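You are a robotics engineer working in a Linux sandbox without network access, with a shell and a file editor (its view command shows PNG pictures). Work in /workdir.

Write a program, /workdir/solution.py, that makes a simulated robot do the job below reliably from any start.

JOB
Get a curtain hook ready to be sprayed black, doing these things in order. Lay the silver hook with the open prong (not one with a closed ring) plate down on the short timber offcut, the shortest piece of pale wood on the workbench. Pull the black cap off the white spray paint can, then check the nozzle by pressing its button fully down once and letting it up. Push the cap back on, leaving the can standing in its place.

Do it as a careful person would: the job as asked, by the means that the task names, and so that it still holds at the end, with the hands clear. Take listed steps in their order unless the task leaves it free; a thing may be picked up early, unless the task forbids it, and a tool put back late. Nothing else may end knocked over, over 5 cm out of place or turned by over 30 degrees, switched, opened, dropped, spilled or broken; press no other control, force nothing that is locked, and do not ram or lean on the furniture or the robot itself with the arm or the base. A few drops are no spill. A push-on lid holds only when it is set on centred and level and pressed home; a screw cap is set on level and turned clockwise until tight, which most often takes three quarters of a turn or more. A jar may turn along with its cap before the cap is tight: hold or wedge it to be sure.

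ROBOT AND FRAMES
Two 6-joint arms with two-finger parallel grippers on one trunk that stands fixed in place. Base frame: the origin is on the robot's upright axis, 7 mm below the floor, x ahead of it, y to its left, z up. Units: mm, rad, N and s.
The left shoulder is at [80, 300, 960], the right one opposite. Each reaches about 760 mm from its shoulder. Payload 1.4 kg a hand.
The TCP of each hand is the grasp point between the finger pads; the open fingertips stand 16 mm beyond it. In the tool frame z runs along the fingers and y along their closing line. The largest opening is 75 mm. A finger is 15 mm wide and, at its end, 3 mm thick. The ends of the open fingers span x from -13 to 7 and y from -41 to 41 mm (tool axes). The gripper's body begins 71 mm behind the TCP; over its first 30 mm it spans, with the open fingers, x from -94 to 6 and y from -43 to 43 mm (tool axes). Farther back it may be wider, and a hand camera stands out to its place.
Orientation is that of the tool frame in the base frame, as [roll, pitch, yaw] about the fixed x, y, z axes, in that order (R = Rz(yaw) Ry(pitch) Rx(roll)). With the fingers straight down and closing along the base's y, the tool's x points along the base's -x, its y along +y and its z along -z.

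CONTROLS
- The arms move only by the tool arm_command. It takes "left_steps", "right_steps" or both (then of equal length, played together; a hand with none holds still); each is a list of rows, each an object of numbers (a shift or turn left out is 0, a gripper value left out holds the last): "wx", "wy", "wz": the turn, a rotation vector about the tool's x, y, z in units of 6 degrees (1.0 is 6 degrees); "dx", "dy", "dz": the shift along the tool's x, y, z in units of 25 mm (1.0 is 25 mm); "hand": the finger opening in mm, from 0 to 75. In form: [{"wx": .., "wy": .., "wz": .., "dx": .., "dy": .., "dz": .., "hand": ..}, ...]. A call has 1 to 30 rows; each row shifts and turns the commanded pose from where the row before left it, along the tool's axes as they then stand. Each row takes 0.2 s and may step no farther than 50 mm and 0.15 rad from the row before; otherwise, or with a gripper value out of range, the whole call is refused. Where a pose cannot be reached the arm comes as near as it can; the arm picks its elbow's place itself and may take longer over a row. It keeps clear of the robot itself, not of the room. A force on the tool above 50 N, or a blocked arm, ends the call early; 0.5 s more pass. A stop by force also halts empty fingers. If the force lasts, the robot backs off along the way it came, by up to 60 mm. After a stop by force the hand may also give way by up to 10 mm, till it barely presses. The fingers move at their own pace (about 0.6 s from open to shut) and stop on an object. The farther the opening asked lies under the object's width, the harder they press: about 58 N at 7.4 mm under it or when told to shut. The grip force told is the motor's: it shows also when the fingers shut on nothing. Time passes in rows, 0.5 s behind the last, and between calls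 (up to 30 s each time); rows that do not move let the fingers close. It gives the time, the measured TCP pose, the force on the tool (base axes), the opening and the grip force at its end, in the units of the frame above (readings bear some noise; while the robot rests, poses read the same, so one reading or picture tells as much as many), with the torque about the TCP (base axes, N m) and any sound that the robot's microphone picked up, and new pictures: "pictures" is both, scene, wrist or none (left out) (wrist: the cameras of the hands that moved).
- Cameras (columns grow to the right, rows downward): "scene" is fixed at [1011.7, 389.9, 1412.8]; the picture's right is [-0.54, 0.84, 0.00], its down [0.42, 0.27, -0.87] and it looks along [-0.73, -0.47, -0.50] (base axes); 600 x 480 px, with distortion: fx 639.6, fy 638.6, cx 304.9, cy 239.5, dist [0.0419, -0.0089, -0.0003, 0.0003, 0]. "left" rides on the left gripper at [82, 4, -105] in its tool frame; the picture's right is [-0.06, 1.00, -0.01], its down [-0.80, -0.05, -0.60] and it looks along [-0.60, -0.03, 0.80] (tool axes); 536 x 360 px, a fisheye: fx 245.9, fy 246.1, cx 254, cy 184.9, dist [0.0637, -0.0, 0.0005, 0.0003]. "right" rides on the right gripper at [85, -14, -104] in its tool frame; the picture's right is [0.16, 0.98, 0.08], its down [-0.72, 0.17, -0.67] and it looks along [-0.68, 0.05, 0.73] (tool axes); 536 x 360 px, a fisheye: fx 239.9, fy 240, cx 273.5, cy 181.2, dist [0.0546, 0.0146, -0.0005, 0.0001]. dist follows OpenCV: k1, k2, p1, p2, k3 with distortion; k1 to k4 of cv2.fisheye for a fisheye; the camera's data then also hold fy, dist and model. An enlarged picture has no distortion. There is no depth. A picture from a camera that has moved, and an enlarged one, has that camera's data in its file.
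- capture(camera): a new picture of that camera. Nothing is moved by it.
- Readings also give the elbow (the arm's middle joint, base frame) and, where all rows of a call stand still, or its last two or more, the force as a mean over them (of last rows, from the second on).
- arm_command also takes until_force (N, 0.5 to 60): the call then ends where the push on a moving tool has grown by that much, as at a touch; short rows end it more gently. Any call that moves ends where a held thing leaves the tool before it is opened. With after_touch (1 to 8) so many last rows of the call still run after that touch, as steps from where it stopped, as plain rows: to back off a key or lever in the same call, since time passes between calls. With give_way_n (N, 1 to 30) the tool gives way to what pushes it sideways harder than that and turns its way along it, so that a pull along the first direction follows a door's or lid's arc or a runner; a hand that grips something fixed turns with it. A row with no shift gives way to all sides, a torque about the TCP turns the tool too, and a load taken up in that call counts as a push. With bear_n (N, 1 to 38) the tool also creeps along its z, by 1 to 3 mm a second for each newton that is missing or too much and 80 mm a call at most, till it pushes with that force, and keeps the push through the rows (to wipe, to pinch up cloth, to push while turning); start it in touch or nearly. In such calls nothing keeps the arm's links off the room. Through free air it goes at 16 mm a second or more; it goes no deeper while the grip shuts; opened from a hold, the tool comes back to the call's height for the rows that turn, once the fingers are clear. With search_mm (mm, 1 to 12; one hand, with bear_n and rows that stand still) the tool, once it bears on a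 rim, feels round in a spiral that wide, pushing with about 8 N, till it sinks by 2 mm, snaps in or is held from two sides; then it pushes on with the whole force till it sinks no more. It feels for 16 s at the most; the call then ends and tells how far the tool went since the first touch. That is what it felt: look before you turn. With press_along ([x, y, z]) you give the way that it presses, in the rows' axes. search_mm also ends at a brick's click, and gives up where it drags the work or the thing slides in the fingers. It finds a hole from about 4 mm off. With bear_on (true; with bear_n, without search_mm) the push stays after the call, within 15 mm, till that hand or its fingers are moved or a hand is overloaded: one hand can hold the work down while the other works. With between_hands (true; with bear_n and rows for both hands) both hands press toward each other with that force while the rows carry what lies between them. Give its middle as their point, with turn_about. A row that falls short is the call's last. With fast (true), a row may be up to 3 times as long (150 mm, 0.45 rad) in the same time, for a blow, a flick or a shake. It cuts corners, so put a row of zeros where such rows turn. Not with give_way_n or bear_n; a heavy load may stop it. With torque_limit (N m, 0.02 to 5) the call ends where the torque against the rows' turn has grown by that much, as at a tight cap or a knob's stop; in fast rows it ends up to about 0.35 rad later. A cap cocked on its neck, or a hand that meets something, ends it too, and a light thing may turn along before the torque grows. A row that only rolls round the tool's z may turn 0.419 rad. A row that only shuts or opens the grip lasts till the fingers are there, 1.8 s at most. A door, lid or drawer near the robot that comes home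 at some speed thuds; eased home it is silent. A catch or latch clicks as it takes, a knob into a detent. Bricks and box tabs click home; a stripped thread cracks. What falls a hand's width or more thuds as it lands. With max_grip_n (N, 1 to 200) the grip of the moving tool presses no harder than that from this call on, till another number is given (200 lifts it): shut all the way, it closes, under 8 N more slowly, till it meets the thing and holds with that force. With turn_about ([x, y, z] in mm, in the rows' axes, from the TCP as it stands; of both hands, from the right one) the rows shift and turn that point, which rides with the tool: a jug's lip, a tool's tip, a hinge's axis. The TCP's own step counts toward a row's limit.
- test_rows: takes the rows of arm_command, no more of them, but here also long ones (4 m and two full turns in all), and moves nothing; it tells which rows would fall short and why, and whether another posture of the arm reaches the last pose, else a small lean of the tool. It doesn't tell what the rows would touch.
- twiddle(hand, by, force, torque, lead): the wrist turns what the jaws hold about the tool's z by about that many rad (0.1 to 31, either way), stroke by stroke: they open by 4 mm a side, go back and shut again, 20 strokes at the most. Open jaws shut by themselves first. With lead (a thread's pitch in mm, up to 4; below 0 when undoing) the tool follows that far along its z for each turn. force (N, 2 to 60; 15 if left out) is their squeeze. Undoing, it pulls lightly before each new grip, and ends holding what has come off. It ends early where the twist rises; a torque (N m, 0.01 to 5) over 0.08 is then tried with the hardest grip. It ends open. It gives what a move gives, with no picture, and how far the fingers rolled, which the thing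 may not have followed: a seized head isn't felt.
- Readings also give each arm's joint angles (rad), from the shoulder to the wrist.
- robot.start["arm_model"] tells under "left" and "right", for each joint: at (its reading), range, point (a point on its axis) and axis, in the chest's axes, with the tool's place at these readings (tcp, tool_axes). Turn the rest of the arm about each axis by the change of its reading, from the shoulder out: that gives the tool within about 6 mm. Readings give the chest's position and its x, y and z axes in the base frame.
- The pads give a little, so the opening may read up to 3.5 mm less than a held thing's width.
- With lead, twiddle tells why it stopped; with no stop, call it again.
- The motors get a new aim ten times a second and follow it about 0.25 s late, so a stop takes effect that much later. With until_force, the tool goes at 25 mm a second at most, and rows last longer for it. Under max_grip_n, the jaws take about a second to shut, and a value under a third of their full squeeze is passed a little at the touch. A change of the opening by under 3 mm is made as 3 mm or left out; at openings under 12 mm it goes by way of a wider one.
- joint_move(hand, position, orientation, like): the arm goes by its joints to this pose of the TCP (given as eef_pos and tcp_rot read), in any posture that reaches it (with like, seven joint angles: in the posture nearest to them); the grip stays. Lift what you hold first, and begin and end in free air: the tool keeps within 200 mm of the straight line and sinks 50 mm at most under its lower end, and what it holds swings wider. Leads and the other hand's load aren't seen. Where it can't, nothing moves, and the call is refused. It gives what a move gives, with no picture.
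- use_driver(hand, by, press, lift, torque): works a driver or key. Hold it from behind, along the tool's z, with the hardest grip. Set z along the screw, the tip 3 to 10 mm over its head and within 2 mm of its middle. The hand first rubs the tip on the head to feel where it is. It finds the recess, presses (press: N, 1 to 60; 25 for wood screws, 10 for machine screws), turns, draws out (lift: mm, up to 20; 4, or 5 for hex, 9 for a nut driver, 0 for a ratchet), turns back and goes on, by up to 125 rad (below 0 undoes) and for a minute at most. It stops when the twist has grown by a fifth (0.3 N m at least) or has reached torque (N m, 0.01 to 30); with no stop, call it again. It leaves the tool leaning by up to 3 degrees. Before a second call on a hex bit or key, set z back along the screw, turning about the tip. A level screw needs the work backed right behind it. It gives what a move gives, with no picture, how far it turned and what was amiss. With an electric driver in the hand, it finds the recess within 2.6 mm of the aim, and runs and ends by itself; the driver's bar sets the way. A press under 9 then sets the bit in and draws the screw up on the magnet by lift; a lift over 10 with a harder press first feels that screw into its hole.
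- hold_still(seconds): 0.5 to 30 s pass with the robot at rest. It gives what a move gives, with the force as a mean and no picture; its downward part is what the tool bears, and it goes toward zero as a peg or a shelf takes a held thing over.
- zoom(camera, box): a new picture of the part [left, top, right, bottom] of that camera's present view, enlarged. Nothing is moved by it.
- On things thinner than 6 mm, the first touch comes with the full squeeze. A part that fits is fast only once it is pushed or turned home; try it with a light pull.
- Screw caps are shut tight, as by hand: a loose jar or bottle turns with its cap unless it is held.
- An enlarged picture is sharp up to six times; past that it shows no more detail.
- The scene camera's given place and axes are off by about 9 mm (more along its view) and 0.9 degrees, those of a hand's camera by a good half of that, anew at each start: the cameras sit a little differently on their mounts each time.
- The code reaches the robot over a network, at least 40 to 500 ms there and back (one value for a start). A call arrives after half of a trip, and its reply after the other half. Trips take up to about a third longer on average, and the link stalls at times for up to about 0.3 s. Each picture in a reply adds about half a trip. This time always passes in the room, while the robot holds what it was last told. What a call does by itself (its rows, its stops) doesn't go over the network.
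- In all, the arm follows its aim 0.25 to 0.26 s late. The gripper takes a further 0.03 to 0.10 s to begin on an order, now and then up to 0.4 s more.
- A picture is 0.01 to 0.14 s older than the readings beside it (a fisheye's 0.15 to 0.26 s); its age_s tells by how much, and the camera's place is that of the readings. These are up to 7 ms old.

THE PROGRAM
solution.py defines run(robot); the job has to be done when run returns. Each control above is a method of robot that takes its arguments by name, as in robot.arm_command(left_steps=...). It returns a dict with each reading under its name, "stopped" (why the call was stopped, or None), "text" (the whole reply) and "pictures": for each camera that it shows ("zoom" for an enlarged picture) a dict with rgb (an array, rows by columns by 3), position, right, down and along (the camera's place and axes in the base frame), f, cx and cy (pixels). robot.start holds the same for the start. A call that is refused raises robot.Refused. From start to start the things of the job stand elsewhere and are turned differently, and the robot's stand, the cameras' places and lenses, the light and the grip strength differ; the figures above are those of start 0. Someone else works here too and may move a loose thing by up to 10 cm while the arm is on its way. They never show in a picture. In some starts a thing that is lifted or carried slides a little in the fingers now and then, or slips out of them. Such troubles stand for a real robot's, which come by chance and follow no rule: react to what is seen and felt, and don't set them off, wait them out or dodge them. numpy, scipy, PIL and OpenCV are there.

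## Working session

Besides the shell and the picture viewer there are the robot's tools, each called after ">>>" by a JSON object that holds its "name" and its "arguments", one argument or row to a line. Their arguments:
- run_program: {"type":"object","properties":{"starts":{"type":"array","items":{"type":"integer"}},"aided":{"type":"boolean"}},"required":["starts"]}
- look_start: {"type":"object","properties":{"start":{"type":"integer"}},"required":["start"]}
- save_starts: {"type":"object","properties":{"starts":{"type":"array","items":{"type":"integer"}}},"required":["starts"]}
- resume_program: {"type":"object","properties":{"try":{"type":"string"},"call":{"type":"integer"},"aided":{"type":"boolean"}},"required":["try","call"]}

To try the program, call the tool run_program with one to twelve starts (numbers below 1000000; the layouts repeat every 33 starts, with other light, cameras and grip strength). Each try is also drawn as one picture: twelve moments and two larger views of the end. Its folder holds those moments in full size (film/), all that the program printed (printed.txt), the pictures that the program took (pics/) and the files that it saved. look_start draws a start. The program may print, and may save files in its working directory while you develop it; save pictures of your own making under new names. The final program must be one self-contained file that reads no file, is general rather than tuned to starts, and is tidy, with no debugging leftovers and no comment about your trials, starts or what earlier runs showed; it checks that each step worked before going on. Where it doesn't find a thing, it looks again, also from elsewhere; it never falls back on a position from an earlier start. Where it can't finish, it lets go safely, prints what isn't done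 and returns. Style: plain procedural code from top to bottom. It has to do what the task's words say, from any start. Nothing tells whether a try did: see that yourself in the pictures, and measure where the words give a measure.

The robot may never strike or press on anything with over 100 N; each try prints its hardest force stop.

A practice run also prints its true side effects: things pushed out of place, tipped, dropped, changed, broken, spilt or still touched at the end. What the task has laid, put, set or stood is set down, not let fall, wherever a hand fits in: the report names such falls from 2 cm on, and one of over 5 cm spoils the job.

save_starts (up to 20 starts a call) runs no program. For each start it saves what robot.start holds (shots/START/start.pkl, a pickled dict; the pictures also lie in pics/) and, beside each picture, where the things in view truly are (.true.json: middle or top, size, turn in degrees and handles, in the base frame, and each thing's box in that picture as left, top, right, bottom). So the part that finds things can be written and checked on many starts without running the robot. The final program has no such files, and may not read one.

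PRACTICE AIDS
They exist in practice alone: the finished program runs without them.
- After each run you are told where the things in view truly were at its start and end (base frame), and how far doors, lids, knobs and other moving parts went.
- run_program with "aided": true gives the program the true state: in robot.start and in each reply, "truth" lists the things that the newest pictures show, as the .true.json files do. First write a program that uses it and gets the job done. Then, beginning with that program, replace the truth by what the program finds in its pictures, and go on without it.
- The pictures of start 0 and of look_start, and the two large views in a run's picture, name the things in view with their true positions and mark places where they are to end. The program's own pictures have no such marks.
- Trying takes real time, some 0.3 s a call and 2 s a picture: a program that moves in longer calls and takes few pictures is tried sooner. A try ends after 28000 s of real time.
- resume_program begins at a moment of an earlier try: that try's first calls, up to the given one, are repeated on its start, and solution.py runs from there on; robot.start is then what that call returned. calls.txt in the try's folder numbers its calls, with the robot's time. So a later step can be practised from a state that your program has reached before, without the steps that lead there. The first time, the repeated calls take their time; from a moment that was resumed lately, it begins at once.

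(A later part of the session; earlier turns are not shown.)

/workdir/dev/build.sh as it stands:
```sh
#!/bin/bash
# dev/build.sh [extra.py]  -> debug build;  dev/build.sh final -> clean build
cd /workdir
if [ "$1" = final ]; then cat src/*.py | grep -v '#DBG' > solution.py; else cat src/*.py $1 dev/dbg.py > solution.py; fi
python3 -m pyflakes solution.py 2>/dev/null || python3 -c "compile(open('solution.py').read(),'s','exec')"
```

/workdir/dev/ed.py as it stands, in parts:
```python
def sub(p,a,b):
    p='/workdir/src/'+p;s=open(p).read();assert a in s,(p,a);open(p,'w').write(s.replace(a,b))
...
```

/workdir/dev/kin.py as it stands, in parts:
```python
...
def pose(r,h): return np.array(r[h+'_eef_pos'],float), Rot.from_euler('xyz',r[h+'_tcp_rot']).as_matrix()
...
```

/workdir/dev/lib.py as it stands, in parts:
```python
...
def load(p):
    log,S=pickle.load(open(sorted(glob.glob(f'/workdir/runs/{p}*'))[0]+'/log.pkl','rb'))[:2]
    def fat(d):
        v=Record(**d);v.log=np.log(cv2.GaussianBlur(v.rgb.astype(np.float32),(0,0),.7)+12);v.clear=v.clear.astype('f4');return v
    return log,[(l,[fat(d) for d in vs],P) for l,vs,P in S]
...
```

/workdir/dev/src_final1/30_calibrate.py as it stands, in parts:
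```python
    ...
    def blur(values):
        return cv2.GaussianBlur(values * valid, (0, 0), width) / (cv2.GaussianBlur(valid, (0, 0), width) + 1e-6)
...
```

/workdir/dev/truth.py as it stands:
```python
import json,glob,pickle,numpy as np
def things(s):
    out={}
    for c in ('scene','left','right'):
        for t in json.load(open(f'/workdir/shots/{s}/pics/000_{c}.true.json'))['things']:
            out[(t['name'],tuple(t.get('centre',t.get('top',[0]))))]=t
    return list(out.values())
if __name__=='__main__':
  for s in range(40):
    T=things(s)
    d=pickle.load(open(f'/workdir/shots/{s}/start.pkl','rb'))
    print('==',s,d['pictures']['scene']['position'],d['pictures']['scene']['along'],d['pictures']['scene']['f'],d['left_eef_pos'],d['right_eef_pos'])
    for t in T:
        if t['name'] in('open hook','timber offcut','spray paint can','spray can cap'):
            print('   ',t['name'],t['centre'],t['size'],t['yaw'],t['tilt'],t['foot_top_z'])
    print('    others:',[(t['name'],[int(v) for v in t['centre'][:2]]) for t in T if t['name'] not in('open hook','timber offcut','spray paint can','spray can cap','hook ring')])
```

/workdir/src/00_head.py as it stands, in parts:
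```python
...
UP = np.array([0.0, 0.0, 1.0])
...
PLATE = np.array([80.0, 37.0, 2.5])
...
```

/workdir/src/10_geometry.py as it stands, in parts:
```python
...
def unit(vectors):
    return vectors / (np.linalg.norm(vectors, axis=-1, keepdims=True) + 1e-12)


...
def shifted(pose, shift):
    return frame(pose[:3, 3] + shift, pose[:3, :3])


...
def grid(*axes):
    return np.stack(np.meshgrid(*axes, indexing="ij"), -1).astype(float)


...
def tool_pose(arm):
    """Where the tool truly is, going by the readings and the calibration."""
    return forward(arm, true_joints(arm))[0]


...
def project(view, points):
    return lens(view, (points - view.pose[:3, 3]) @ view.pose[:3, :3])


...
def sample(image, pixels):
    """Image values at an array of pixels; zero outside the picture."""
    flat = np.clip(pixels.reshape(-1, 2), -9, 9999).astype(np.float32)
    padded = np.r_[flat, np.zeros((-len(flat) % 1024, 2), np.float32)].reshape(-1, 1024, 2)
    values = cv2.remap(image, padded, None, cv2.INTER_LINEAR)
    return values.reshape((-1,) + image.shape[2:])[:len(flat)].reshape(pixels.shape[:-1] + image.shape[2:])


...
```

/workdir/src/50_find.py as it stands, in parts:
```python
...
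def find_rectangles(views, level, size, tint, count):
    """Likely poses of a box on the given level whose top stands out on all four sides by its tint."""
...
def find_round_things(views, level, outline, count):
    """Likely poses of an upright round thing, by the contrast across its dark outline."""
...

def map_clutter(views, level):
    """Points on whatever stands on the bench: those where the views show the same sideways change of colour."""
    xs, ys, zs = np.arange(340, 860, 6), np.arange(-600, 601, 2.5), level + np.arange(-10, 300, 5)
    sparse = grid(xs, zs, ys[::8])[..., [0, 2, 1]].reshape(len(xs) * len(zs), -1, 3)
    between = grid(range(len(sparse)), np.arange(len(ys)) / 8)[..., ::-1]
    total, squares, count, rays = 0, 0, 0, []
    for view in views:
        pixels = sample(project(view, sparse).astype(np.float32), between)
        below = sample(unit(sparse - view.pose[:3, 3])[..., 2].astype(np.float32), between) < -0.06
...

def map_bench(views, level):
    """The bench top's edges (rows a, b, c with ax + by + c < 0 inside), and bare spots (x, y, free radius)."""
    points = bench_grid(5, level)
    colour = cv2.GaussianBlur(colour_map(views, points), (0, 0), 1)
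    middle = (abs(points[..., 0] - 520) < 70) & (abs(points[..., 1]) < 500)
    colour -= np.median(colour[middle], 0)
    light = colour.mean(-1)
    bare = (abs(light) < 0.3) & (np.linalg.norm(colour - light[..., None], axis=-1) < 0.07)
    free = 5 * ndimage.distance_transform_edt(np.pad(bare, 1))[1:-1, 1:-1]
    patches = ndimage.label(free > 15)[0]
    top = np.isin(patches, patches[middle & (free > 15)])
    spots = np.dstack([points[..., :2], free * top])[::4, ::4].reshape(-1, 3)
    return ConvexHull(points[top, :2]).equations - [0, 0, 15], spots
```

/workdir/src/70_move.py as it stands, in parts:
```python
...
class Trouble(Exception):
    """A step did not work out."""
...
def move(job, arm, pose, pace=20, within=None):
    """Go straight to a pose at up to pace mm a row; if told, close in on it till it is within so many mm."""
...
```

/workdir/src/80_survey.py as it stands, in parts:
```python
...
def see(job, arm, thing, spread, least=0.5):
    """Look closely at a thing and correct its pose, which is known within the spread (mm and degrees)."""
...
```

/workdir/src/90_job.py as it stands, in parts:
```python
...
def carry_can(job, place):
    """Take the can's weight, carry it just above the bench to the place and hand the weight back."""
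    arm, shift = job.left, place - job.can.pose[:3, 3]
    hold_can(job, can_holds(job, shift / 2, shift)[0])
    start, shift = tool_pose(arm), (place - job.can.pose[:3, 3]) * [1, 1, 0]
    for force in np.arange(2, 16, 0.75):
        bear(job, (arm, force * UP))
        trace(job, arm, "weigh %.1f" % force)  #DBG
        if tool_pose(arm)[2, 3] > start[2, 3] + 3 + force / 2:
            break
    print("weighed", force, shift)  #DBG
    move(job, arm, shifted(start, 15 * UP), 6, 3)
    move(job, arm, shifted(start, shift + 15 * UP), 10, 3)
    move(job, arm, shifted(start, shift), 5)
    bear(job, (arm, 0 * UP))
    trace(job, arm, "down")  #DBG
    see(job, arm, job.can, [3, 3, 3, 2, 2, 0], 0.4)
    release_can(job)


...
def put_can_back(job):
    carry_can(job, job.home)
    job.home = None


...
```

```bash
cd /workdir; ls runs/033_start208/pics | tail -20; cat dev/lib.py; cat dev/mont.py; cat dev/dbg.py; free -m
```

```text
029_zoom.json
029_zoom.png
032_right.json
032_right.png
035_zoom.json
035_zoom.png
037_zoom.json
037_zoom.png
040_zoom.json
040_zoom.png
042_zoom.json
042_zoom.png
045_zoom.json
045_zoom.png
047_zoom.json
047_zoom.png
050_zoom.json
050_zoom.png
052_zoom.json
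052_zoom.png
import glob,sys,pickle,json,os
sys.path.insert(0,'/workdir/dev')
from mont import mont
for _f in sorted(glob.glob('/workdir/src/*.py')): exec(compile(open(_f).read(),_f,'exec'))
np.set_printoptions(precision=2,suppress=True,linewidth=200)
def survey(path):
    L=pickle.load(open(path+'/log.pkl','rb'));s=L[0]
    A={h:make_arm(s,h) for h in('left','right')};V=[];Z=[];T={}
    for r in L:
        for t in r.get('truth',[]): T[(t['name'],tuple(np.round(np.array(t['centre'])/10)))]=t
    for r in L[1:]:
        if 'left_eef_pos' in r:
            for a in A.values(): take_readings(a,r)
        for k,p in r['pictures'].items():
            if k in A: V.append(make_view(p,A[k]))
            elif k=='zoom': v=make_view(p,A.get(r['cam']));v.what=r.get('what');Z.append(v)
            else: S=make_view(p)
    return A,V,Z,S,list(T.values())
def dots(im,px,c=(0,255,0),r=0,s=1):
    for u,v in px.reshape(-1,2):
        if abs(u)<5000 and abs(v)<5000: cv2.circle(im,(int(round((u+.5)*s-.5)),int(round((v+.5)*s-.5))),r,c,-1)
    return im
def tpose(T,name):
    t=[t for t in T if t['name']==name][0]; return flat_pose(*t['centre'][:2],t['foot_top_z'][0],np.radians(t['yaw']))
def show(v,o,marks=None,s=1,crop=True,gamma=.7):
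    im=cv2.resize((255*(v.rgb/255.)**gamma).astype('u1'),None,fx=s,fy=s,interpolation=cv2.INTER_CUBIC);px=project(v,o[:,:3])
    m=np.ones(len(px)) if marks is None else marks.ravel()
    dots(im,px[m==1],(0,255,0),1,s);dots(im,px[m==0],(255,0,0),1,s);dots(im,px[np.isnan(m)],(0,128,255),1,s)
    if crop:
        c=(px.min(0)+px.max(0))/2*s;h=(np.ptp(px,axis=0).max()/2+20)*s
        im2=im[int(max(0,c[1]-h)):int(max(1,c[1]+h)),int(max(0,c[0]-h)):int(max(1,c[0]+h))]
        if im2.size and min(im2.shape[:2])>5: im=im2
    return im
from truth import things
def truth_cloud(T,skip=()):
    P=[]
    for t in T:
        if t['name'] in skip or 'size' not in t: continue
        sx,sy,sz=t['size'];z0,z1=t['foot_top_z']
        if t.get('tilt',0)>45: sy=sz if abs(z1-z0-sy)<abs(z1-z0-sx) else sy
        if t['name']=='glue bottle':
            P.append(apply(flat_pose(*t['centre'][:2],0,0),grid([-8,8],[-8,8],np.linspace(z1-45,z1,5)).reshape(-1,3)));z1-=50
        g=grid(np.linspace(-sx/2,sx/2,int(sx/8)+2),np.linspace(-sy/2,sy/2,int(sy/8)+2),np.linspace(z0,z1,int((z1-z0)/10)+2)).reshape(-1,3)
        P.append(apply(flat_pose(*t['centre'][:2],0,np.radians(t['yaw'])),g))
    return np.vstack(P)
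def start_of(s): return pickle.load(open(f'/workdir/shots/{s}/start.pkl','rb'))
def load(p):
    log,S=pickle.load(open(sorted(glob.glob(f'/workdir/runs/{p}*'))[0]+'/log.pkl','rb'))[:2]
    def fat(d):
        v=Record(**d);v.log=np.log(cv2.GaussianBlur(v.rgb.astype(np.float32),(0,0),.7)+12);v.clear=v.clear.astype('f4');return v
    return log,[(l,[fat(d) for d in vs],P) for l,vs,P in S]
def joint_log(log,h):
    a=make_arm(log[0][2],h);P=forward(a,a.order)[0];q=a.order;out=[]
    for i,(n,k,r) in enumerate(log):
        if h+'_steps' not in k: continue
        Q=[]
        for w in k[h+'_steps']:
            P=P@frame(25*np.array([w.get(c,0) for c in('dx','dy','dz')]),rot(np.radians(6)*np.array([w.get(c,0) for c in('wx','wy','wz')])));q=inverse(a,P,q,-.2);Q.append(q)
        take_readings(a,r);out.append((i,np.array(Q),a.joints,forward(a,a.joints)[1].T@np.r_[a.force,1000*np.array(r[h+'_moment'])]/1000))
    return out
import sys
from PIL import Image, ImageDraw
def mont(files,out,cols=3,w=536,h=None):
    h=h or w
    rows=(len(files)+cols-1)//cols
    M=Image.new('RGB',(w*cols,h*rows))
    for i,f in enumerate(files):
        im=(Image.open(f) if isinstance(f,str) else Image.fromarray(f)).convert('RGB'); s=min(w/im.width,h/im.height)
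        im=im.resize((int(im.width*s),int(im.height*s)),Image.LANCZOS)
        if isinstance(f,str): ImageDraw.Draw(im).text((3,3),f[-32:],fill=(0,255,255))
        M.paste(im,(w*(i%cols),h*(i//cols)))
    M.save(out)
if __name__=='__main__':
    w=sys.argv[2].split('x')
    mont(sys.argv[3:],'/workdir/dev/m.png',int(sys.argv[1]),*map(int,w))


import pickle, time, traceback
class Tap:
    def __init__(s, r): s.r=r; s.start=r.start; s.Refused=r.Refused; s.log=[('start',{},r.start)]; s.truth={}; s.note(r.start)
    def note(s,r):
        if r.get('heard') and r['heard'] not in('pop','click','snap'): print('HEARD',r['heard'],len(s.log)-1)
        for t in r.get('truth',[]) or []:
            o=s.truth.get(t['name'])
            if o and t['name'] in('open hook','timber offcut','spray paint can','spray can cap','glue bottle') and (np.linalg.norm(np.subtract(o['centre'],t['centre']))>6 or abs(o.get('tilt',0)-t.get('tilt',0))>4): print('   TRUE',len(s.log)-1,t['name'],t['centre'],t.get('yaw'),t.get('tilt'))
            s.truth[t['name'] if t['name'] in('open hook','timber offcut','spray paint can','spray can cap','glue bottle') or 'moves' in t else (t['name'],tuple(np.round(np.array(t['centre'])/20)))]=t
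    def __getattr__(s,n):
        def f(**k):
            r=getattr(s.r,n)(**k); s.log.append((n,k,r)); s.note(r); return r
        return f
SNAPS=[]
def trace(job,arm,what,miss=np.zeros(6)):
    r=job.reply;P=tool_pose(arm)
    print('#%d %.1f'%(len(job.robot.log)-1,r['t']),arm.name[0],what,P[:3,3],'miss',miss[:3],np.degrees(miss[3:]),'F',arm.force,'gap',arm.gap,r[arm.name+'_grip_force'],*[(k,v) for k,v in r.items() if 'sound' in k or 'heard' in k])
def snap(job,label,views,outline,pose,marks):
    print('   fit',len(SNAPS),label,pose[:3,3],'up',np.degrees(pose[:2,2]),'yaw %.1f share %.2f'%(np.degrees(yaw_of(pose)),share_found(marks)))
    v=views[0];im=(255*(v.rgb/255.)**.7).astype('u1');px=project(v,outline(pose,v)[:,:3])
    for (u,w),m in zip(px,marks[0]):
        if abs(u)<5000 and abs(w)<5000: cv2.circle(im,(int(round(u)),int(round(w))),1,(0,128,255) if np.isnan(m) else (0,255,0) if m else (255,0,0),-1)
    cv2.imwrite('fit%03d_%s.jpg'%(len(SNAPS),label),im[...,::-1])
    SNAPS.append((label,[slim(v) for v in views],pose))
def slim(v):
    d=dict(vars(v));d.pop('log');d['clear']=d['clear'].astype('u1')
    if v.arm: d['arm']=Record(**{k:x for k,x in vars(v.arm).items() if k not in('lens','held')})
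    return d
def true_pose(job,name):
    t=job.robot.truth[name]; return flat_pose(*t['centre'][:2],t['foot_top_z'][0],np.radians(t['yaw']))
_run=run
def run(robot):
    np.set_printoptions(precision=1,suppress=True,linewidth=250)
    import sys;out=sys.stdout;sys.stdout=open('trace.txt','w')
    tap=Tap(robot);t0=time.process_time()
    try: _run(tap)
    except Exception: print(traceback.format_exc())
    finally:
        for n,k,r in tap.log[1:]:
            for p in r.get('pictures',{}).values(): p['rgb']=None
        pickle.dump((tap.log,SNAPS),open('log.pkl','wb'));print('cpu %.0f calls %d'%(time.process_time()-t0,len(tap.log)));sys.stdout.close();sys.stdout=out
        print(''.join(l for l in open('trace.txt') if l[0] not in '# ')[-600:])
def tell(what,c):
    print('   plan',what,c.goal[:3,3],'heading %.0f dip %.0f clear %.0f cost %.0f'%(heading_of(c.goal),np.degrees(np.arcsin(-c.goal[2,2])),c.clear,c.cost))
def tr(job):
    T=job.robot.truth
    return [(t["centre"], t["tilt"]) for t in map(T.get, ("spray paint can", "spray can cap")) if t], T.get("spray button", {}).get("now")
def keep_views(job,views):
    SNAPS.append(('survey',[slim(v) for v in views],job.bench));print('   fit',len(SNAPS)-1,'survey bench %.1f'%job.bench)
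               total        used        free      shared  buff/cache   available
Mem:            3983         343        3692          13         143        3640
Swap:              0           0           0
```

```bash
cd /workdir; python3 dev/mont.py 4 330 $(ls runs/033_start208/pics/0{35,37,40,42,45,47,50,52}_zoom.png); cat > dev/t60.py <<'E'
exec(open('/workdir/dev/lib.py').read())
import resource,tracemalloc,time
log,S=load('031_start100')
views=[s for s in S if s[0]=='survey'][0]
print(len(views[1]))
def pk(name,f):
    tracemalloc.start();t=time.process_time();r=f();print(name,tracemalloc.get_traced_memory()[1]/1e6,'MB',time.process_time()-t);tracemalloc.stop();return r
V,b=views[1],views[2]
pk('clutter',lambda:map_clutter(V,b))
pk('bench',lambda:map_bench(V,b))
pk('rect',lambda:find_rectangles(V,b,PLATE,[-1,0,1],8))
pk('round',lambda:find_round_things(V,b,parked_cap_outline,3))
print(resource.getrusage(0).ru_maxrss/1e3)
E
python3 dev/t60.py
```

```text
10
clutter 467.151243 MB 3.8548721140000004
bench 25.050629 MB 0.08585606900000009
   rect [16. 16. 15. 15. 10. 10. 10.  9.]
rect 116.535201 MB 1.5787295119999998
   round [39. 21. 20.]
round 87.556149 MB 1.2141142649999992
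1272.932
```

View /workdir/dev/m.png

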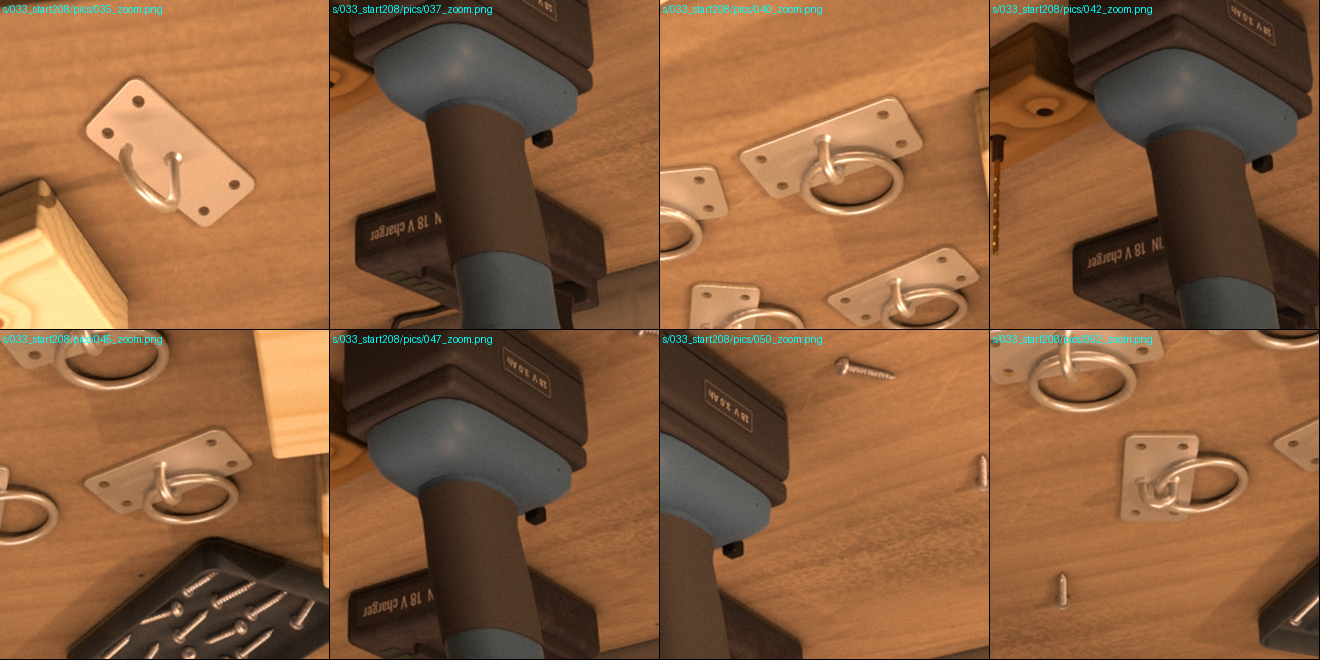

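```bash
cd /workdir; awk '{printf "%s:%s:%s ", $1,$2,substr($4,1,1)}' runs/033_start205/calls.txt; echo; ls runs/033_start205/pics/*.png | xargs -n1 basename | tr '\n' ' '
```

```text
1:2.4:a 2:2.5:c 3:5.7:a 4:8.1:a 5:8.2:c 6:11.7:a 7:14.4:a 8:14.5:c 9:14.7:z 10:17.3:a 11:17.4:c 12:20.6:a 13:20.7:c 14:20.8:z 15:23.5:a 16:23.6:c 17:26.4:a 18:26.5:c 19:26.6:z 20:29.5:a 21:29.6:c 22:32.8:a 23:32.9:c 24:33.0:z 25:35.6:a 26:35.7:c 27:62.6:a 28:62.7:z 29:73.5:a 30:74.3:a 31:78.6:a 32:85.4:a 33:90.2:a 34:90.3:z 35:91.8:a 36:91.9:z 37:94.0:a 38:95.4:a 39:95.4:z 40:97.3:a 41:97.4:z 42:99.3:a 43:99.4:z 44:101.1:a 45:104.2:a 46:105.6:a 47:105.7:z 48:113.4:a 49:120.0:a 50:126.6:a 51:130.8:a 52:130.9:z 53:131.1:z 54:133.8:a 55:135.3:a 56:136.9:a 57:138.3:a 58:139.9:a 59:142.9:a 60:143.0:z 61:146.8:a 62:148.6:a 63:149.4:j 64:156.4:a 65:163.1:a 66:165.2:a 67:165.3:c 68:171.3:a 69:171.4:z 70:172.9:a 71:174.3:a 72:174.4:z 73:176.9:a 74:178.5:a 75:179.9:a 76:181.2:a 77:181.3:z 78:183.4:a 79:183.5:z 80:185.4:a 81:185.5:z 82:187.2:a 83:188.2:a 84:189.1:a 85:190.1:a 86:191.1:a 87:192.1:a 88:193.1:a 89:194.1:a 90:195.1:a 91:196.2:a 92:197.9:a 93:200.1:a 94:202.1:a 95:204.1:a 96:206.1:a 97:211.7:a 98:214.3:a 99:216.1:a 100:216.1:z 101:217.8:a 102:221.4:a 103:225.3:a 104:226.7:a 105:227.4:j 106:234.2:a 107:238.7:a 108:238.8:z 109:244.8:a 110:244.9:z 111:246.4:a 112:247.8:a 113:247.9:z 114:250.2:a 115:250.2:z 116:252.3:a 117:252.4:z 118:254.3:a 119:254.4:z 120:256.1:a 121:258.4:a 122:265.1:a 123:268.5:a 124:268.6:z 125:270.3:a 126:270.4:z 127:272.3:a 128:272.4:z 129:274.3:a 130:275.7:a 131:275.7:z 132:277.6:a 133:277.7:z 134:279.4:a 135:280.6:a 136:281.6:a 137:282.6:a 138:283.6:a 139:284.8:a 140:285.8:a 141:288.9:a 142:289.0:z 143:291.5:a 144:291.6:z 145:303.6:a 146:310.2:a 147:311.2:a 148:314.4:a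 149:314.4:z 150:316.7:a 151:318.7:a 152:320.1:a 153:321.7:a 154:327.3:a 155:327.4:z 156:329.1:a 157:332.7:a 158:333.4:j 159:340.5:a 160:347.1:a 161:353.7:a 162:355.1:a 163:357.2:a 164:357.9:j 165:364.7:a 166:370.3:a 167:370.4:z 168:371.9:a 169:372.0:z 170:373.7:a 171:375.1:a 172:376.5:a 173:377.9:a 174:379.3:a 175:379.4:z 176:381.1:a 177:381.2:z 178:382.7:a 179:382.7:z 180:385.2:a 181:386.2:a 182:386.3:z 183:388.6:a 184:388.7:z 185:389.8:a 186:392.4:a 187:394.8:a 188:394.9:z 189:396.6:a 190:400.9:a 191:407.7:a 192:413.5:a 193:413.6:z 194:416.9:a 195:418.2:a 196:418.3:z 197:420.6:a 198:422.0:a 199:422.1:z 200:424.4:a 201:424.4:z 202:426.5:a 203:426.6:z 204:428.4:a 205:433.9:a 206:433.9:z 207:435.7:a 208:442.5:a 209:449.1:a 210:450.3:a 211:450.4:z 212:450.6:z 213:452.5:a 214:453.9:a 215:455.2:a 216:455.3:z 217:455.5:z 218:457.8:a 219:457.9:z 220:458.0:z 221:459.9:a 222:461.5:a 223:461.6:z 224:461.8:z 225:463.5:a 226:463.6:z 227:463.7:z 228:465.4:a 229:466.8:a 230:467.8:a 231:468.8:a 232:469.8:a 233:470.7:a 234:471.7:a 235:472.7:a 236:473.7:a 237:474.7:a 238:475.7:a 239:478.4:a 240:480.1:a 241:483.0:a 242:483.1:z 243:485.7:j 244:492.5:a 245:496.7:a 246:498.1:a 247:505.1:a 248:511.7:a 249:518.3:a 250:520.7:a 251:520.7:c 252:526.0:a 253:526.0:z 254:527.6:a 255:529.0:a 256:530.4:a 257:531.7:a 258:533.1:a 259:533.2:z 260:535.5:a 261:536.9:a 262:538.3:a 263:538.4:z 264:540.5:a 265:540.5:z 266:542.5:a 267:542.5:z 268:544.3:a 269:545.4:a 270:546.4:a 271:547.3:a 272:548.3:a 273:549.3:a 274:550.5:a 275:551.5:a 276:552.6:a 277:553.5:a 278:555.2:a 279:559.4:a 280:563.0:a 281:566.6:a 282:570.2:a 283:574.0:a 284:579.8:a 285:582.4:a 286:585.0:a 287:587.6:a 288:590.2:a 289:594.8:a 290:596.1:a 291:596.2:z 292:597.6:a 293:599.0:a 294:600.5:a 295:604.1:a 296:605.5:a 297:607.1:a 298:608.5:a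 299:609.3:j 300:616.1:a 301:622.7:a 302:629.3:a 303:630.5:a 304:631.9:a 305:633.7:a 306:633.8:c 307:636.4:a 308:636.5:c 309:639.7:a 310:639.8:c 311:642.3:a 312:642.3:c 313:644.2:a 314:644.3:c 315:646.9:a 316:647.0:c 317:650.2:a 318:650.3:c 319:653.0:a 320:653.1:c 321:662.2:a 322:662.3:z 323:663.8:a 324:663.8:z 325:665.9:a 326:666.0:z 327:667.6:a 328:667.7:z 329:669.7:a 330:669.7:z 331:672.3:a 332:672.4:z 333:674.9:a 334:674.9:z 335:678.3:a 336:678.4:z 337:679.9:a 338:680.0:z 339:681.6:a 340:681.7:z 341:684.2:a 342:684.3:z 343:694.5:a 344:696.6:a 345:700.0:a 346:701.4:a 347:708.3:a 348:714.9:a 349:716.7:a 350:716.8:c 351:723.0:a 352:723.1:z 353:724.6:a 354:724.7:z 355:727.2:a 356:728.6:a 357:728.6:z 358:730.7:a 359:732.1:a 360:733.5:a 361:733.6:z 362:735.7:a 363:735.8:z 364:737.5:a 365:738.5:a 366:739.6:a 367:740.6:a 368:741.6:a 369:742.5:a 370:743.5:a 371:744.5:a 372:745.5:a 373:746.5:a 374:748.3:a 375:750.5:a 376:752.5:a 377:754.5:a 378:756.2:a 379:758.0:a 380:760.4:a 381:762.2:a 382:762.3:z 383:763.8:a 384:767.4:a 385:768.2:j 386:775.1:a 387:781.7:a 388:783.3:a 389:790.0:a 390:791.2:a 391:791.3:z 392:791.4:z 393:791.7:z 
000_left.png 000_right.png 000_scene.png 002_left.png 006_right.png 010_left.png 011_zoom.png 014_left.png 016_left.png 017_zoom.png 020_left.png 022_right.png 023_zoom.png 026_right.png 028_right.png 029_zoom.png 032_right.png 035_zoom.png 044_zoom.png 047_zoom.png 050_zoom.png 053_zoom.png 055_zoom.png 060_zoom.png 068_zoom.png 069_zoom.png 078_zoom.png 087_left.png 089_zoom.png 093_zoom.png 098_zoom.png 100_zoom.png 103_zoom.png 124_zoom.png 134_zoom.png 136_zoom.png 140_zoom.png 142_zoom.png 144_zoom.png 146_zoom.png 152_zoom.png 154_zoom.png 156_zoom.png 159_zoom.png 161_zoom.png 171_zoom.png 173_zoom.png 179_zoom.png 186_zoom.png 200_zoom.png 202_zoom.png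 208_zoom.png 210_zoom.png 212_zoom.png 216_zoom.png 218_zoom.png 222_zoom.png 228_zoom.png 231_zoom.png 234_zoom.png 236_zoom.png 238_zoom.png 242_zoom.png 247_zoom.png 248_zoom.png 252_zoom.png 253_zoom.png 256_zoom.png 257_zoom.png 260_zoom.png 261_zoom.png 263_zoom.png 264_zoom.png 280_zoom.png 290_left.png 292_zoom.png 298_zoom.png 302_zoom.png 305_zoom.png 307_zoom.png 332_zoom.png 349_left.png 351_left.png 353_left.png 355_left.png 357_right.png 359_right.png 361_right.png 363_right.png 365_zoom.png 367_zoom.png 369_zoom.png 372_zoom.png 374_zoom.png 376_zoom.png 378_zoom.png 380_zoom.png 382_zoom.png 384_zoom.png 386_zoom.png 395_left.png 397_zoom.png 399_zoom.png 402_zoom.png 406_zoom.png 408_zoom.png 428_zoom.png 438_zoom.png 439_zoom.png 440_zoom.png 
```

View /workdir/runs/033_start205/film.png

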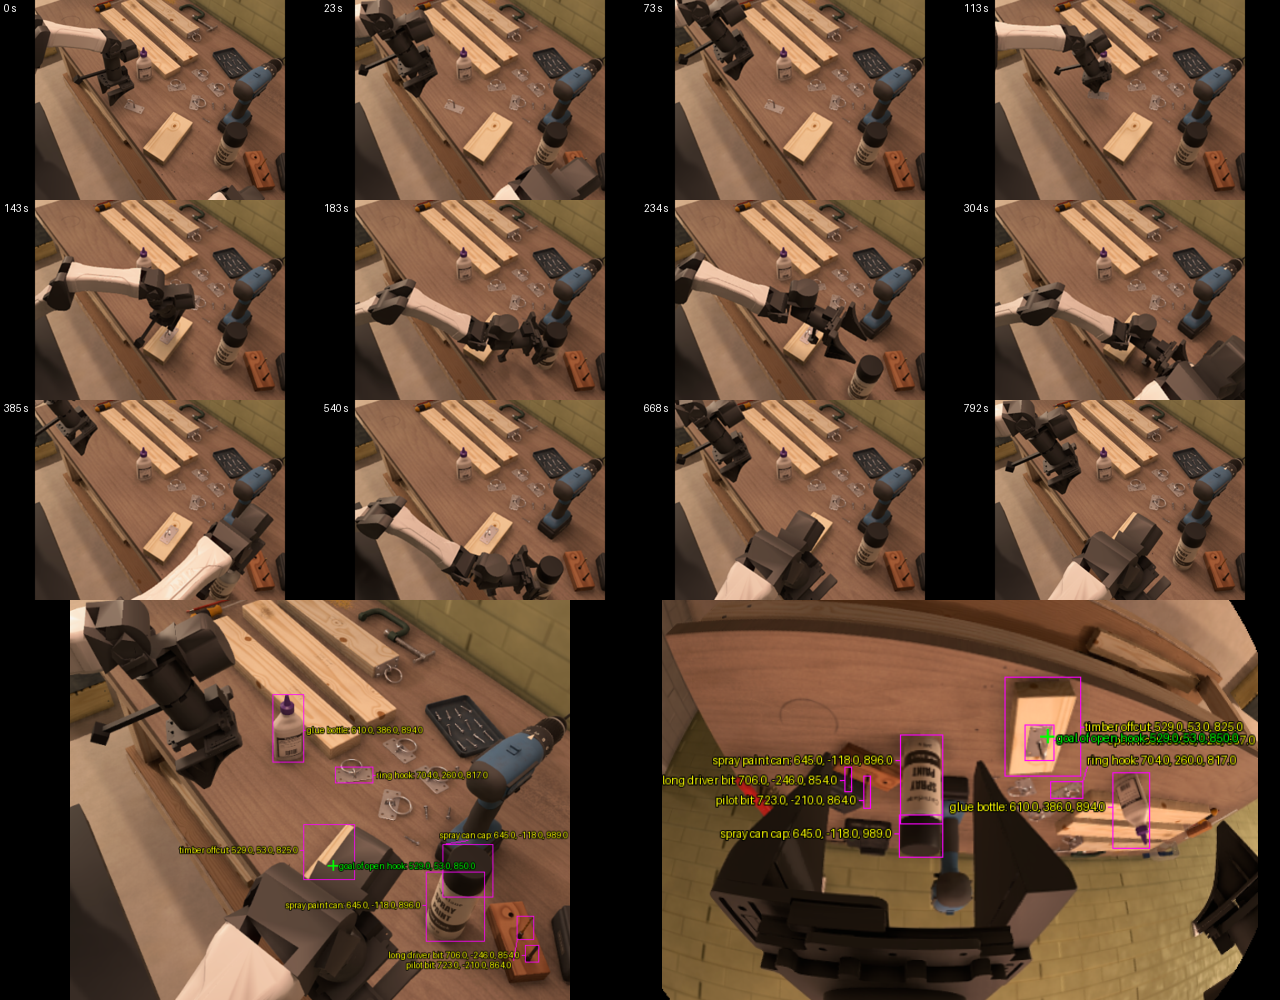

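```bash
cd /workdir; python3 dev/mont.py 4 330 $(ls runs/033_start205/pics/{103,124,307,332,408,428,365,367}_zoom.png); for n in 103 124 307 332 408 428; do python3 -c "
import json;d=json.load(open('runs/033_start205/pics/${n}_zoom.json'));print($n,d['position'],d['along'])"; done; grep -h -A14 "weigh 7\|weighed" runs/031_start73/trace.txt | cut -c1-170 | head -60
```

```text
103 [533.7, -85.3, 874.3] [0.8453, -0.223, 0.4854]
124 [442.5, -162.7, 875.2] [0.8447, -0.2316, 0.4826]
307 [442.1, -163.2, 874.6] [0.844, -0.2208, 0.4888]
332 [542.1, -95.2, 904.4] [0.8007, -0.1754, 0.5727]
408 [545.7, -69.9, 883.1] [0.7926, -0.3684, 0.486]
428 [537.7, -69.2, 884.5] [0.7961, -0.3704, 0.4786]
weighed 5.75 [-86.7 -78.3  -0. ]
   TRUE 87 spray paint can [654.0, -123.0, 921.0] -83.0 2
   TRUE 87 spray can cap [651.0, -120.0, 1014.0] -83.0 2
#87 199.8 l move [ 644.3 -121.8  956.3] miss [ -3.5   2.9 -12.7] [1.7 2.3 0.1] F [-1.2  2.1 -7.1] gap 65.0 54.4
#88 202.2 l move [ 643.9 -121.2  954.8] miss [ -3.1   2.3 -11.2] [ 1.4  2.  -0.1] F [ 5.3 -5.  -5.8] gap 65.0 53.9
#89 204.4 l move [ 642.5 -120.6  952.6] miss [-1.7  1.6 -9. ] [ 0.8  1.4 -0. ] F [ 4.5 -3.2 -5.8] gap 65.0 54.3
#90 206.3 l move [ 642.7 -120.2  951.2] miss [-1.9  1.2 -7.6] [0.8 1.1 0.2] F [ 2.5 -3.4 -3.4] gap 65.0 54.4
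#91 208.3 l move [ 641.9 -120.1  949.6] miss [-1.   1.1 -6. ] [ 0.6  1.  -0.1] F [ 1.7 -0.4 -3.4] gap 65.0 53.9
   TRUE 92 spray paint can [566.0, -198.0, 916.0] -83.0 1
   TRUE 92 spray can cap [565.0, -197.0, 1010.0] -83.0 1
#92 214.0 l move [ 556.9 -198.9  952. ] miss [-2.8  1.6 -8.4] [0.8 1.  0.1] F [-3.6  5.4 -4.4] gap 65.0 54.0
   TRUE 93 spray paint can [564.0, -197.0, 909.0] -83.0 0
   TRUE 93 spray can cap [564.0, -197.0, 1002.0] -83.0 0
#93 215.7 l move [ 555.  -197.8  946. ] miss [-0.9  0.6 -2.4] [0.5 0.2 0.1] F [ 5.6 -6.3 -4.7] gap 65.0 53.7
   TRUE 94 spray paint can [563.0, -198.0, 901.0] -83.0 1
--
weighed 5.75 [82.9 79.  -0. ]
   TRUE 268 spray paint can [568.0, -202.0, 918.0] -82.0 2
   TRUE 268 spray can cap [565.0, -199.0, 1012.0] -75.0 2
#268 571.4 l move [ 557.7 -201.6  951.9] miss [-2.7  3.8 -9.3] [2.2 1.8 0.3] F [ 2.2 -2.8 -7.3] gap 65.0 54.2
#269 573.7 l move [ 557.2 -200.   949.3] miss [-2.2  2.2 -6.7] [ 1.4  1.1 -0.1] F [ 5.6 -6.6 -5.1] gap 65.0 53.6
#270 575.8 l move [ 556.4 -199.5  948.3] miss [-1.3  1.8 -5.8] [ 1.1  0.7 -0.1] F [ 1.6 -1.8 -5.1] gap 65.0 54.0
#271 577.7 l move [ 556.1 -199.4  947.9] miss [-1.1  1.7 -5.3] [ 1.1  0.7 -0.1] F [ 4.5 -5.6 -4.8] gap 65.0 53.9
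#272 579.6 l move [ 556.3 -198.4  946.5] miss [-1.3  0.6 -3.9] [ 0.8  0.5 -0.1] F [ 2.1 -3.6 -5.3] gap 65.0 54.1
   TRUE 273 spray paint can [647.0, -119.0, 919.0] -82.0 0
   TRUE 273 spray can cap [646.0, -119.0, 1013.0] -75.0 0
#273 585.1 l move [ 638.5 -118.6  952.8] miss [ -0.5  -0.1 -10.3] [ 0.5  0.8 -0. ] F [-6.1  5.  -2.9] gap 65.0 54.4
#274 586.8 l move [ 638.4 -118.6  950.5] miss [-0.4 -0.1 -7.9] [ 0.3  0.5 -0. ] F [-4.8  3.3 -3.8] gap 65.0 54.1
#275 588.5 l move [ 638.2 -118.5  949.3] miss [-0.3 -0.2 -6.8] [ 0.2  0.4 -0. ] F [-1.1  0.7 -2. ] gap 65.0 54.1
#276 590.2 l move [ 638.5 -118.3  946. ] miss [-0.6 -0.4 -3.4] [ 0.   0.2 -0.1] F [ 7.  -4.9 -2.3] gap 65.0 54.2
   TRUE 277 spray paint can [646.0, -119.0, 896.0] -82.0 0
```

View /workdir/dev/m.png

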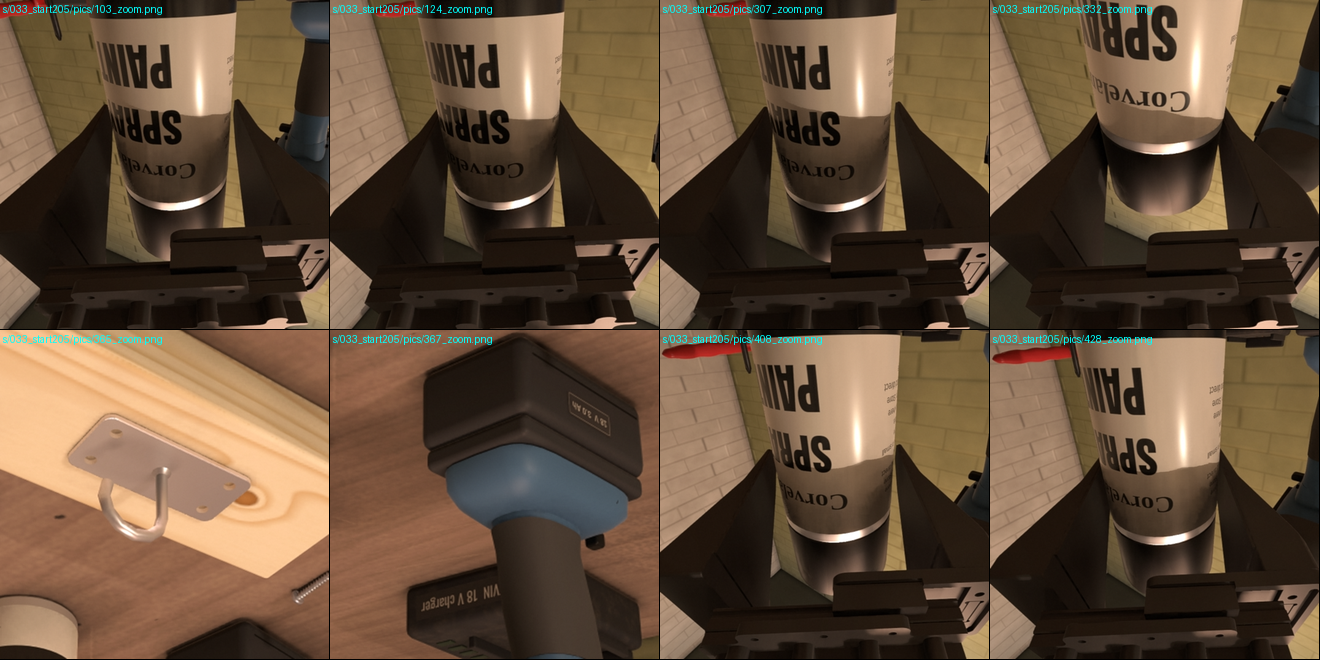

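```bash
cd /workdir/dev; cat > e1.py <<'E'
from ed import *
between('50_find.py','def map_clutter','def map_bench','''def match_slice(views, x, ys, zs):
    """How alike the views' sideways changes of colour are at each point of an upright slice, and their rays to it."""
    sparse = grid([x], zs, ys[::8])[0][..., [0, 2, 1]]
    between = grid(range(len(zs)), np.arange(len(ys)) / 8)[..., ::-1]
    total, squares, count, rays = 0, 0, 0, []
    for view in views:
        pixels = sample(project(view, sparse).astype(np.float32), between)
        below = sample(unit(sparse - view.pose[:3, 3])[..., 2].astype(np.float32), between) < -0.06
        valid = cv2.erode(((sample(view.clear, pixels) > 0.99) & below).astype(np.float32), np.ones((1, 5)))
        colour = sample(view.log, pixels) @ np.float32(2 * np.eye(3) - 1 / 3)
        change = cv2.filter2D(colour, -1, np.array([[-1, -2, 0, 2, 1]]) / 3) * valid[..., None]
        change /= np.sqrt(cv2.blur((change ** 2).sum(-1), (5, 1)) + 0.04)[..., None]
        total, squares, count = total + change, squares + (change ** 2).sum(-1), count + valid
        rays.append(np.uint16(valid * (pixels // 3 @ [1, 200])))
    alike, most = (ndimage.gaussian_filter(part, (1.3, 5)) for part in (
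        (total ** 2).sum(-1) - squares, (squares + 0.06 * count + 0.15) * np.maximum(count - 1, 1.5)))
    return alike / most, np.dstack(rays)


def map_clutter(views, level):
    """Points on whatever stands on the bench: those where the views match well, and best along their rays."""
    xs, ys, zs = np.arange(340, 860, 6), np.arange(-600, 601, 2.5), level + np.arange(-10, 300, 5)
    solid, scores, rays, wins = np.zeros((len(xs), len(zs), len(ys)), bool), [], [], 0
    for i, x in enumerate(xs):
        score, ray = match_slice(views, x, ys, zs)
        solid[i] = score > 0.31
        scores.append(score[solid[i]])
        rays.append(ray[solid[i]])
    scores, rays = np.concatenate(scores), np.concatenate(rays)
    for ray in rays.T:
        best = np.r_[9, np.zeros(ray.max(initial=0))]
        np.maximum.at(best, ray, scores)
        wins = wins + (scores > 0.93 * best[ray])
    solid[np.nonzero(solid)] = wins >= np.maximum(3, 0.55 * np.count_nonzero(rays, 1))
    solid[:, zs < level + 15] = False
    lumps = ndimage.label(ndimage.maximum_filter(solid, (2, 5, 3)))[0] * solid
    i, k, j = np.nonzero(solid & (np.bincount(lumps.ravel()) > 70)[lumps])
    return np.c_[xs[i], ys[j], zs[k]]


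''')
sub('90_job.py','''    move(job, arm, shifted(start, 15 * UP), 6, 3)
    move(job, arm, shifted(start, shift + 15 * UP), 10, 3)
''','''    for share in (0, 0.5, 1):
        move(job, arm, shifted(start, share * shift + 15 * UP), 8, 3)
        see(job, arm, job.can, [3, 3, 3, 2, 2, 0], 0.4)
        print("   can in hand", (arm.hold - hold)[:3, 3])  #DBG
        if abs(tool_pose(arm)[2, :3] @ (arm.hold - hold)[:3, 3]) > 10:
            raise Trouble("the can slides in the fingers")
''')
sub('90_job.py','''    start, shift = tool_pose(arm), (place - job.can.pose[:3, 3]) * [1, 1, 0]
''','''    start, hold, shift = tool_pose(arm), arm.hold, (place - job.can.pose[:3, 3]) * [1, 1, 0]
''')
sub('90_job.py','''    carry_can(job, job.home)
    job.home = None''','''    if np.linalg.norm((job.home - job.can.pose[:3, 3])[:2]) > 12:
        carry_can(job, job.home)
    job.home = None''')
E
cat > t61.py <<'E'
exec(open('/workdir/dev/lib.py').read())
import tracemalloc,time
new=map_clutter
exec(open('/workdir/dev/src_final1/50_find.py').read())
old=map_clutter
for r in ('031_start100','031_start73'):
    log,S=load(r)
    _,V,b=[s for s in S if s[0]=='survey'][0];del S
    tracemalloc.start();t=time.process_time();A=new(V,b);print(tracemalloc.get_traced_memory()[1]/1e6,'MB',time.process_time()-t);tracemalloc.stop()
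    B=old(V,b);print(len(A),len(B),len(set(map(tuple,A))^set(map(tuple,B))))
E
python3 e1.py && python3 t61.py; cd ..; for d in runs/02[5-9]_* runs/03[0-2]_*; do echo -n "${d#runs/}: "; grep -o "prong[0-9]*" $d/trace.txt 2>/dev/null| sed 's/prong//' | head -24| tr '\n' ' '; echo; done
```

```text
35.632718 MB 3.9040166230000004
4412 4412 0
35.298064 MB 3.9605668069999993
3853 3853 0
025_start16: 80 176 165 60 
025_start20: 91 178 92 178 
025_start26: 168 92 
025_start27: 71 159 160 67 
025_start28: 165 101 160 91 
025_start9: 141 88 73 74 85 71 82 80 54 84 
026_start33: 82 168 
026_start35: 172 77 
026_start36: 72 157 
026_start37: 76 162 
026_start39: 67 151 
026_start41: 78 168 
026_start48: 0 45 49 95 62 67 36 38 71 50 48 109 73 75 70 66 85 53 59 83 58 100 66 70 
026_start52: 86 165 167 82 155 84 168 83 163 87 170 79 164 80 167 87 
027_start33: 117 171 
027_start48: 158 67 
027_start52: 75 152 87 143 77 84 51 62 57 75 103 56 
028_start38: 156 81 
028_start43: 75 158 
028_start44: 80 156 
028_start46: 83 175 
028_start47: 78 87 167 76 
028_start50: 158 100 
028_start51: 160 101 51 66 66 54 169 101 
028_start54: 146 72 63 116 88 60 57 55 70 60 
029_start55: 67 148 62 66 81 63 45 63 58 56 68 67 73 60 48 54 73 65 62 41 57 54 63 59 
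029_start56: 140 84 72 71 77 57 50 68 65 55 137 70 145 76 78 56 73 76 56 48 47 55 148 113 
029_start57: 152 71 67 88 131 99 125 105 77 62 69 96 116 101 140 103 69 103 58 105 72 56 135 98 
029_start58: 82 168 72 62 65 74 62 74 83 154 157 86 160 80 150 97 
029_start62: 75 162 166 83 169 86 170 79 176 88 
029_start63: 162 83 167 82 140 80 58 96 110 66 81 54 89 68 78 147 159 89 154 95 
030_start40: 152 76 
030_start42: 179 81 
030_start45: 112 170 66 80 100 72 94 144 
030_start53: 79 160 91 49 93 167 
030_start59: 169 90 
030_start65: 153 64 
030_start67: 82 168 87 169 
031_start100: 81 161 168 81 176 90 
031_start60: 85 168 
031_start61: 183 99 
031_start64: 156 77 
031_start66: 121 163 
031_start73: 156 81 
031_start75: 176 83 
031_start82: 
031_start88: 70 162 
031_start89: 144 85 70 58 75 76 52 63 68 58 
032_start106: 166 85 161 78 88 167 58 102 72 50 82 68 73 63 162 89 63 78 77 54 63 53 74 63 
032_start82: 88 170 87 174 175 87 166 79 139 73 101 63 81 53 79 62 83 60 167 66 169 58 
032_start90: 161 75 147 78 152 81 137 96 58 82 75 66 75 63 147 93 137 90 67 77 68 94 75 56 
```

```bash
cd /workdir; sed -i "s/print('cpu %.0f calls %d'%(time.process_time()-t0,len(tap.log)))/import resource;print('cpu %.0f calls %d rss %d'%(time.process_time()-t0,len(tap.log),resource.getrusage(0).ru_maxrss\/1e3))/" dev/dbg.py; dev/build.sh
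```

```text
(no output)
```

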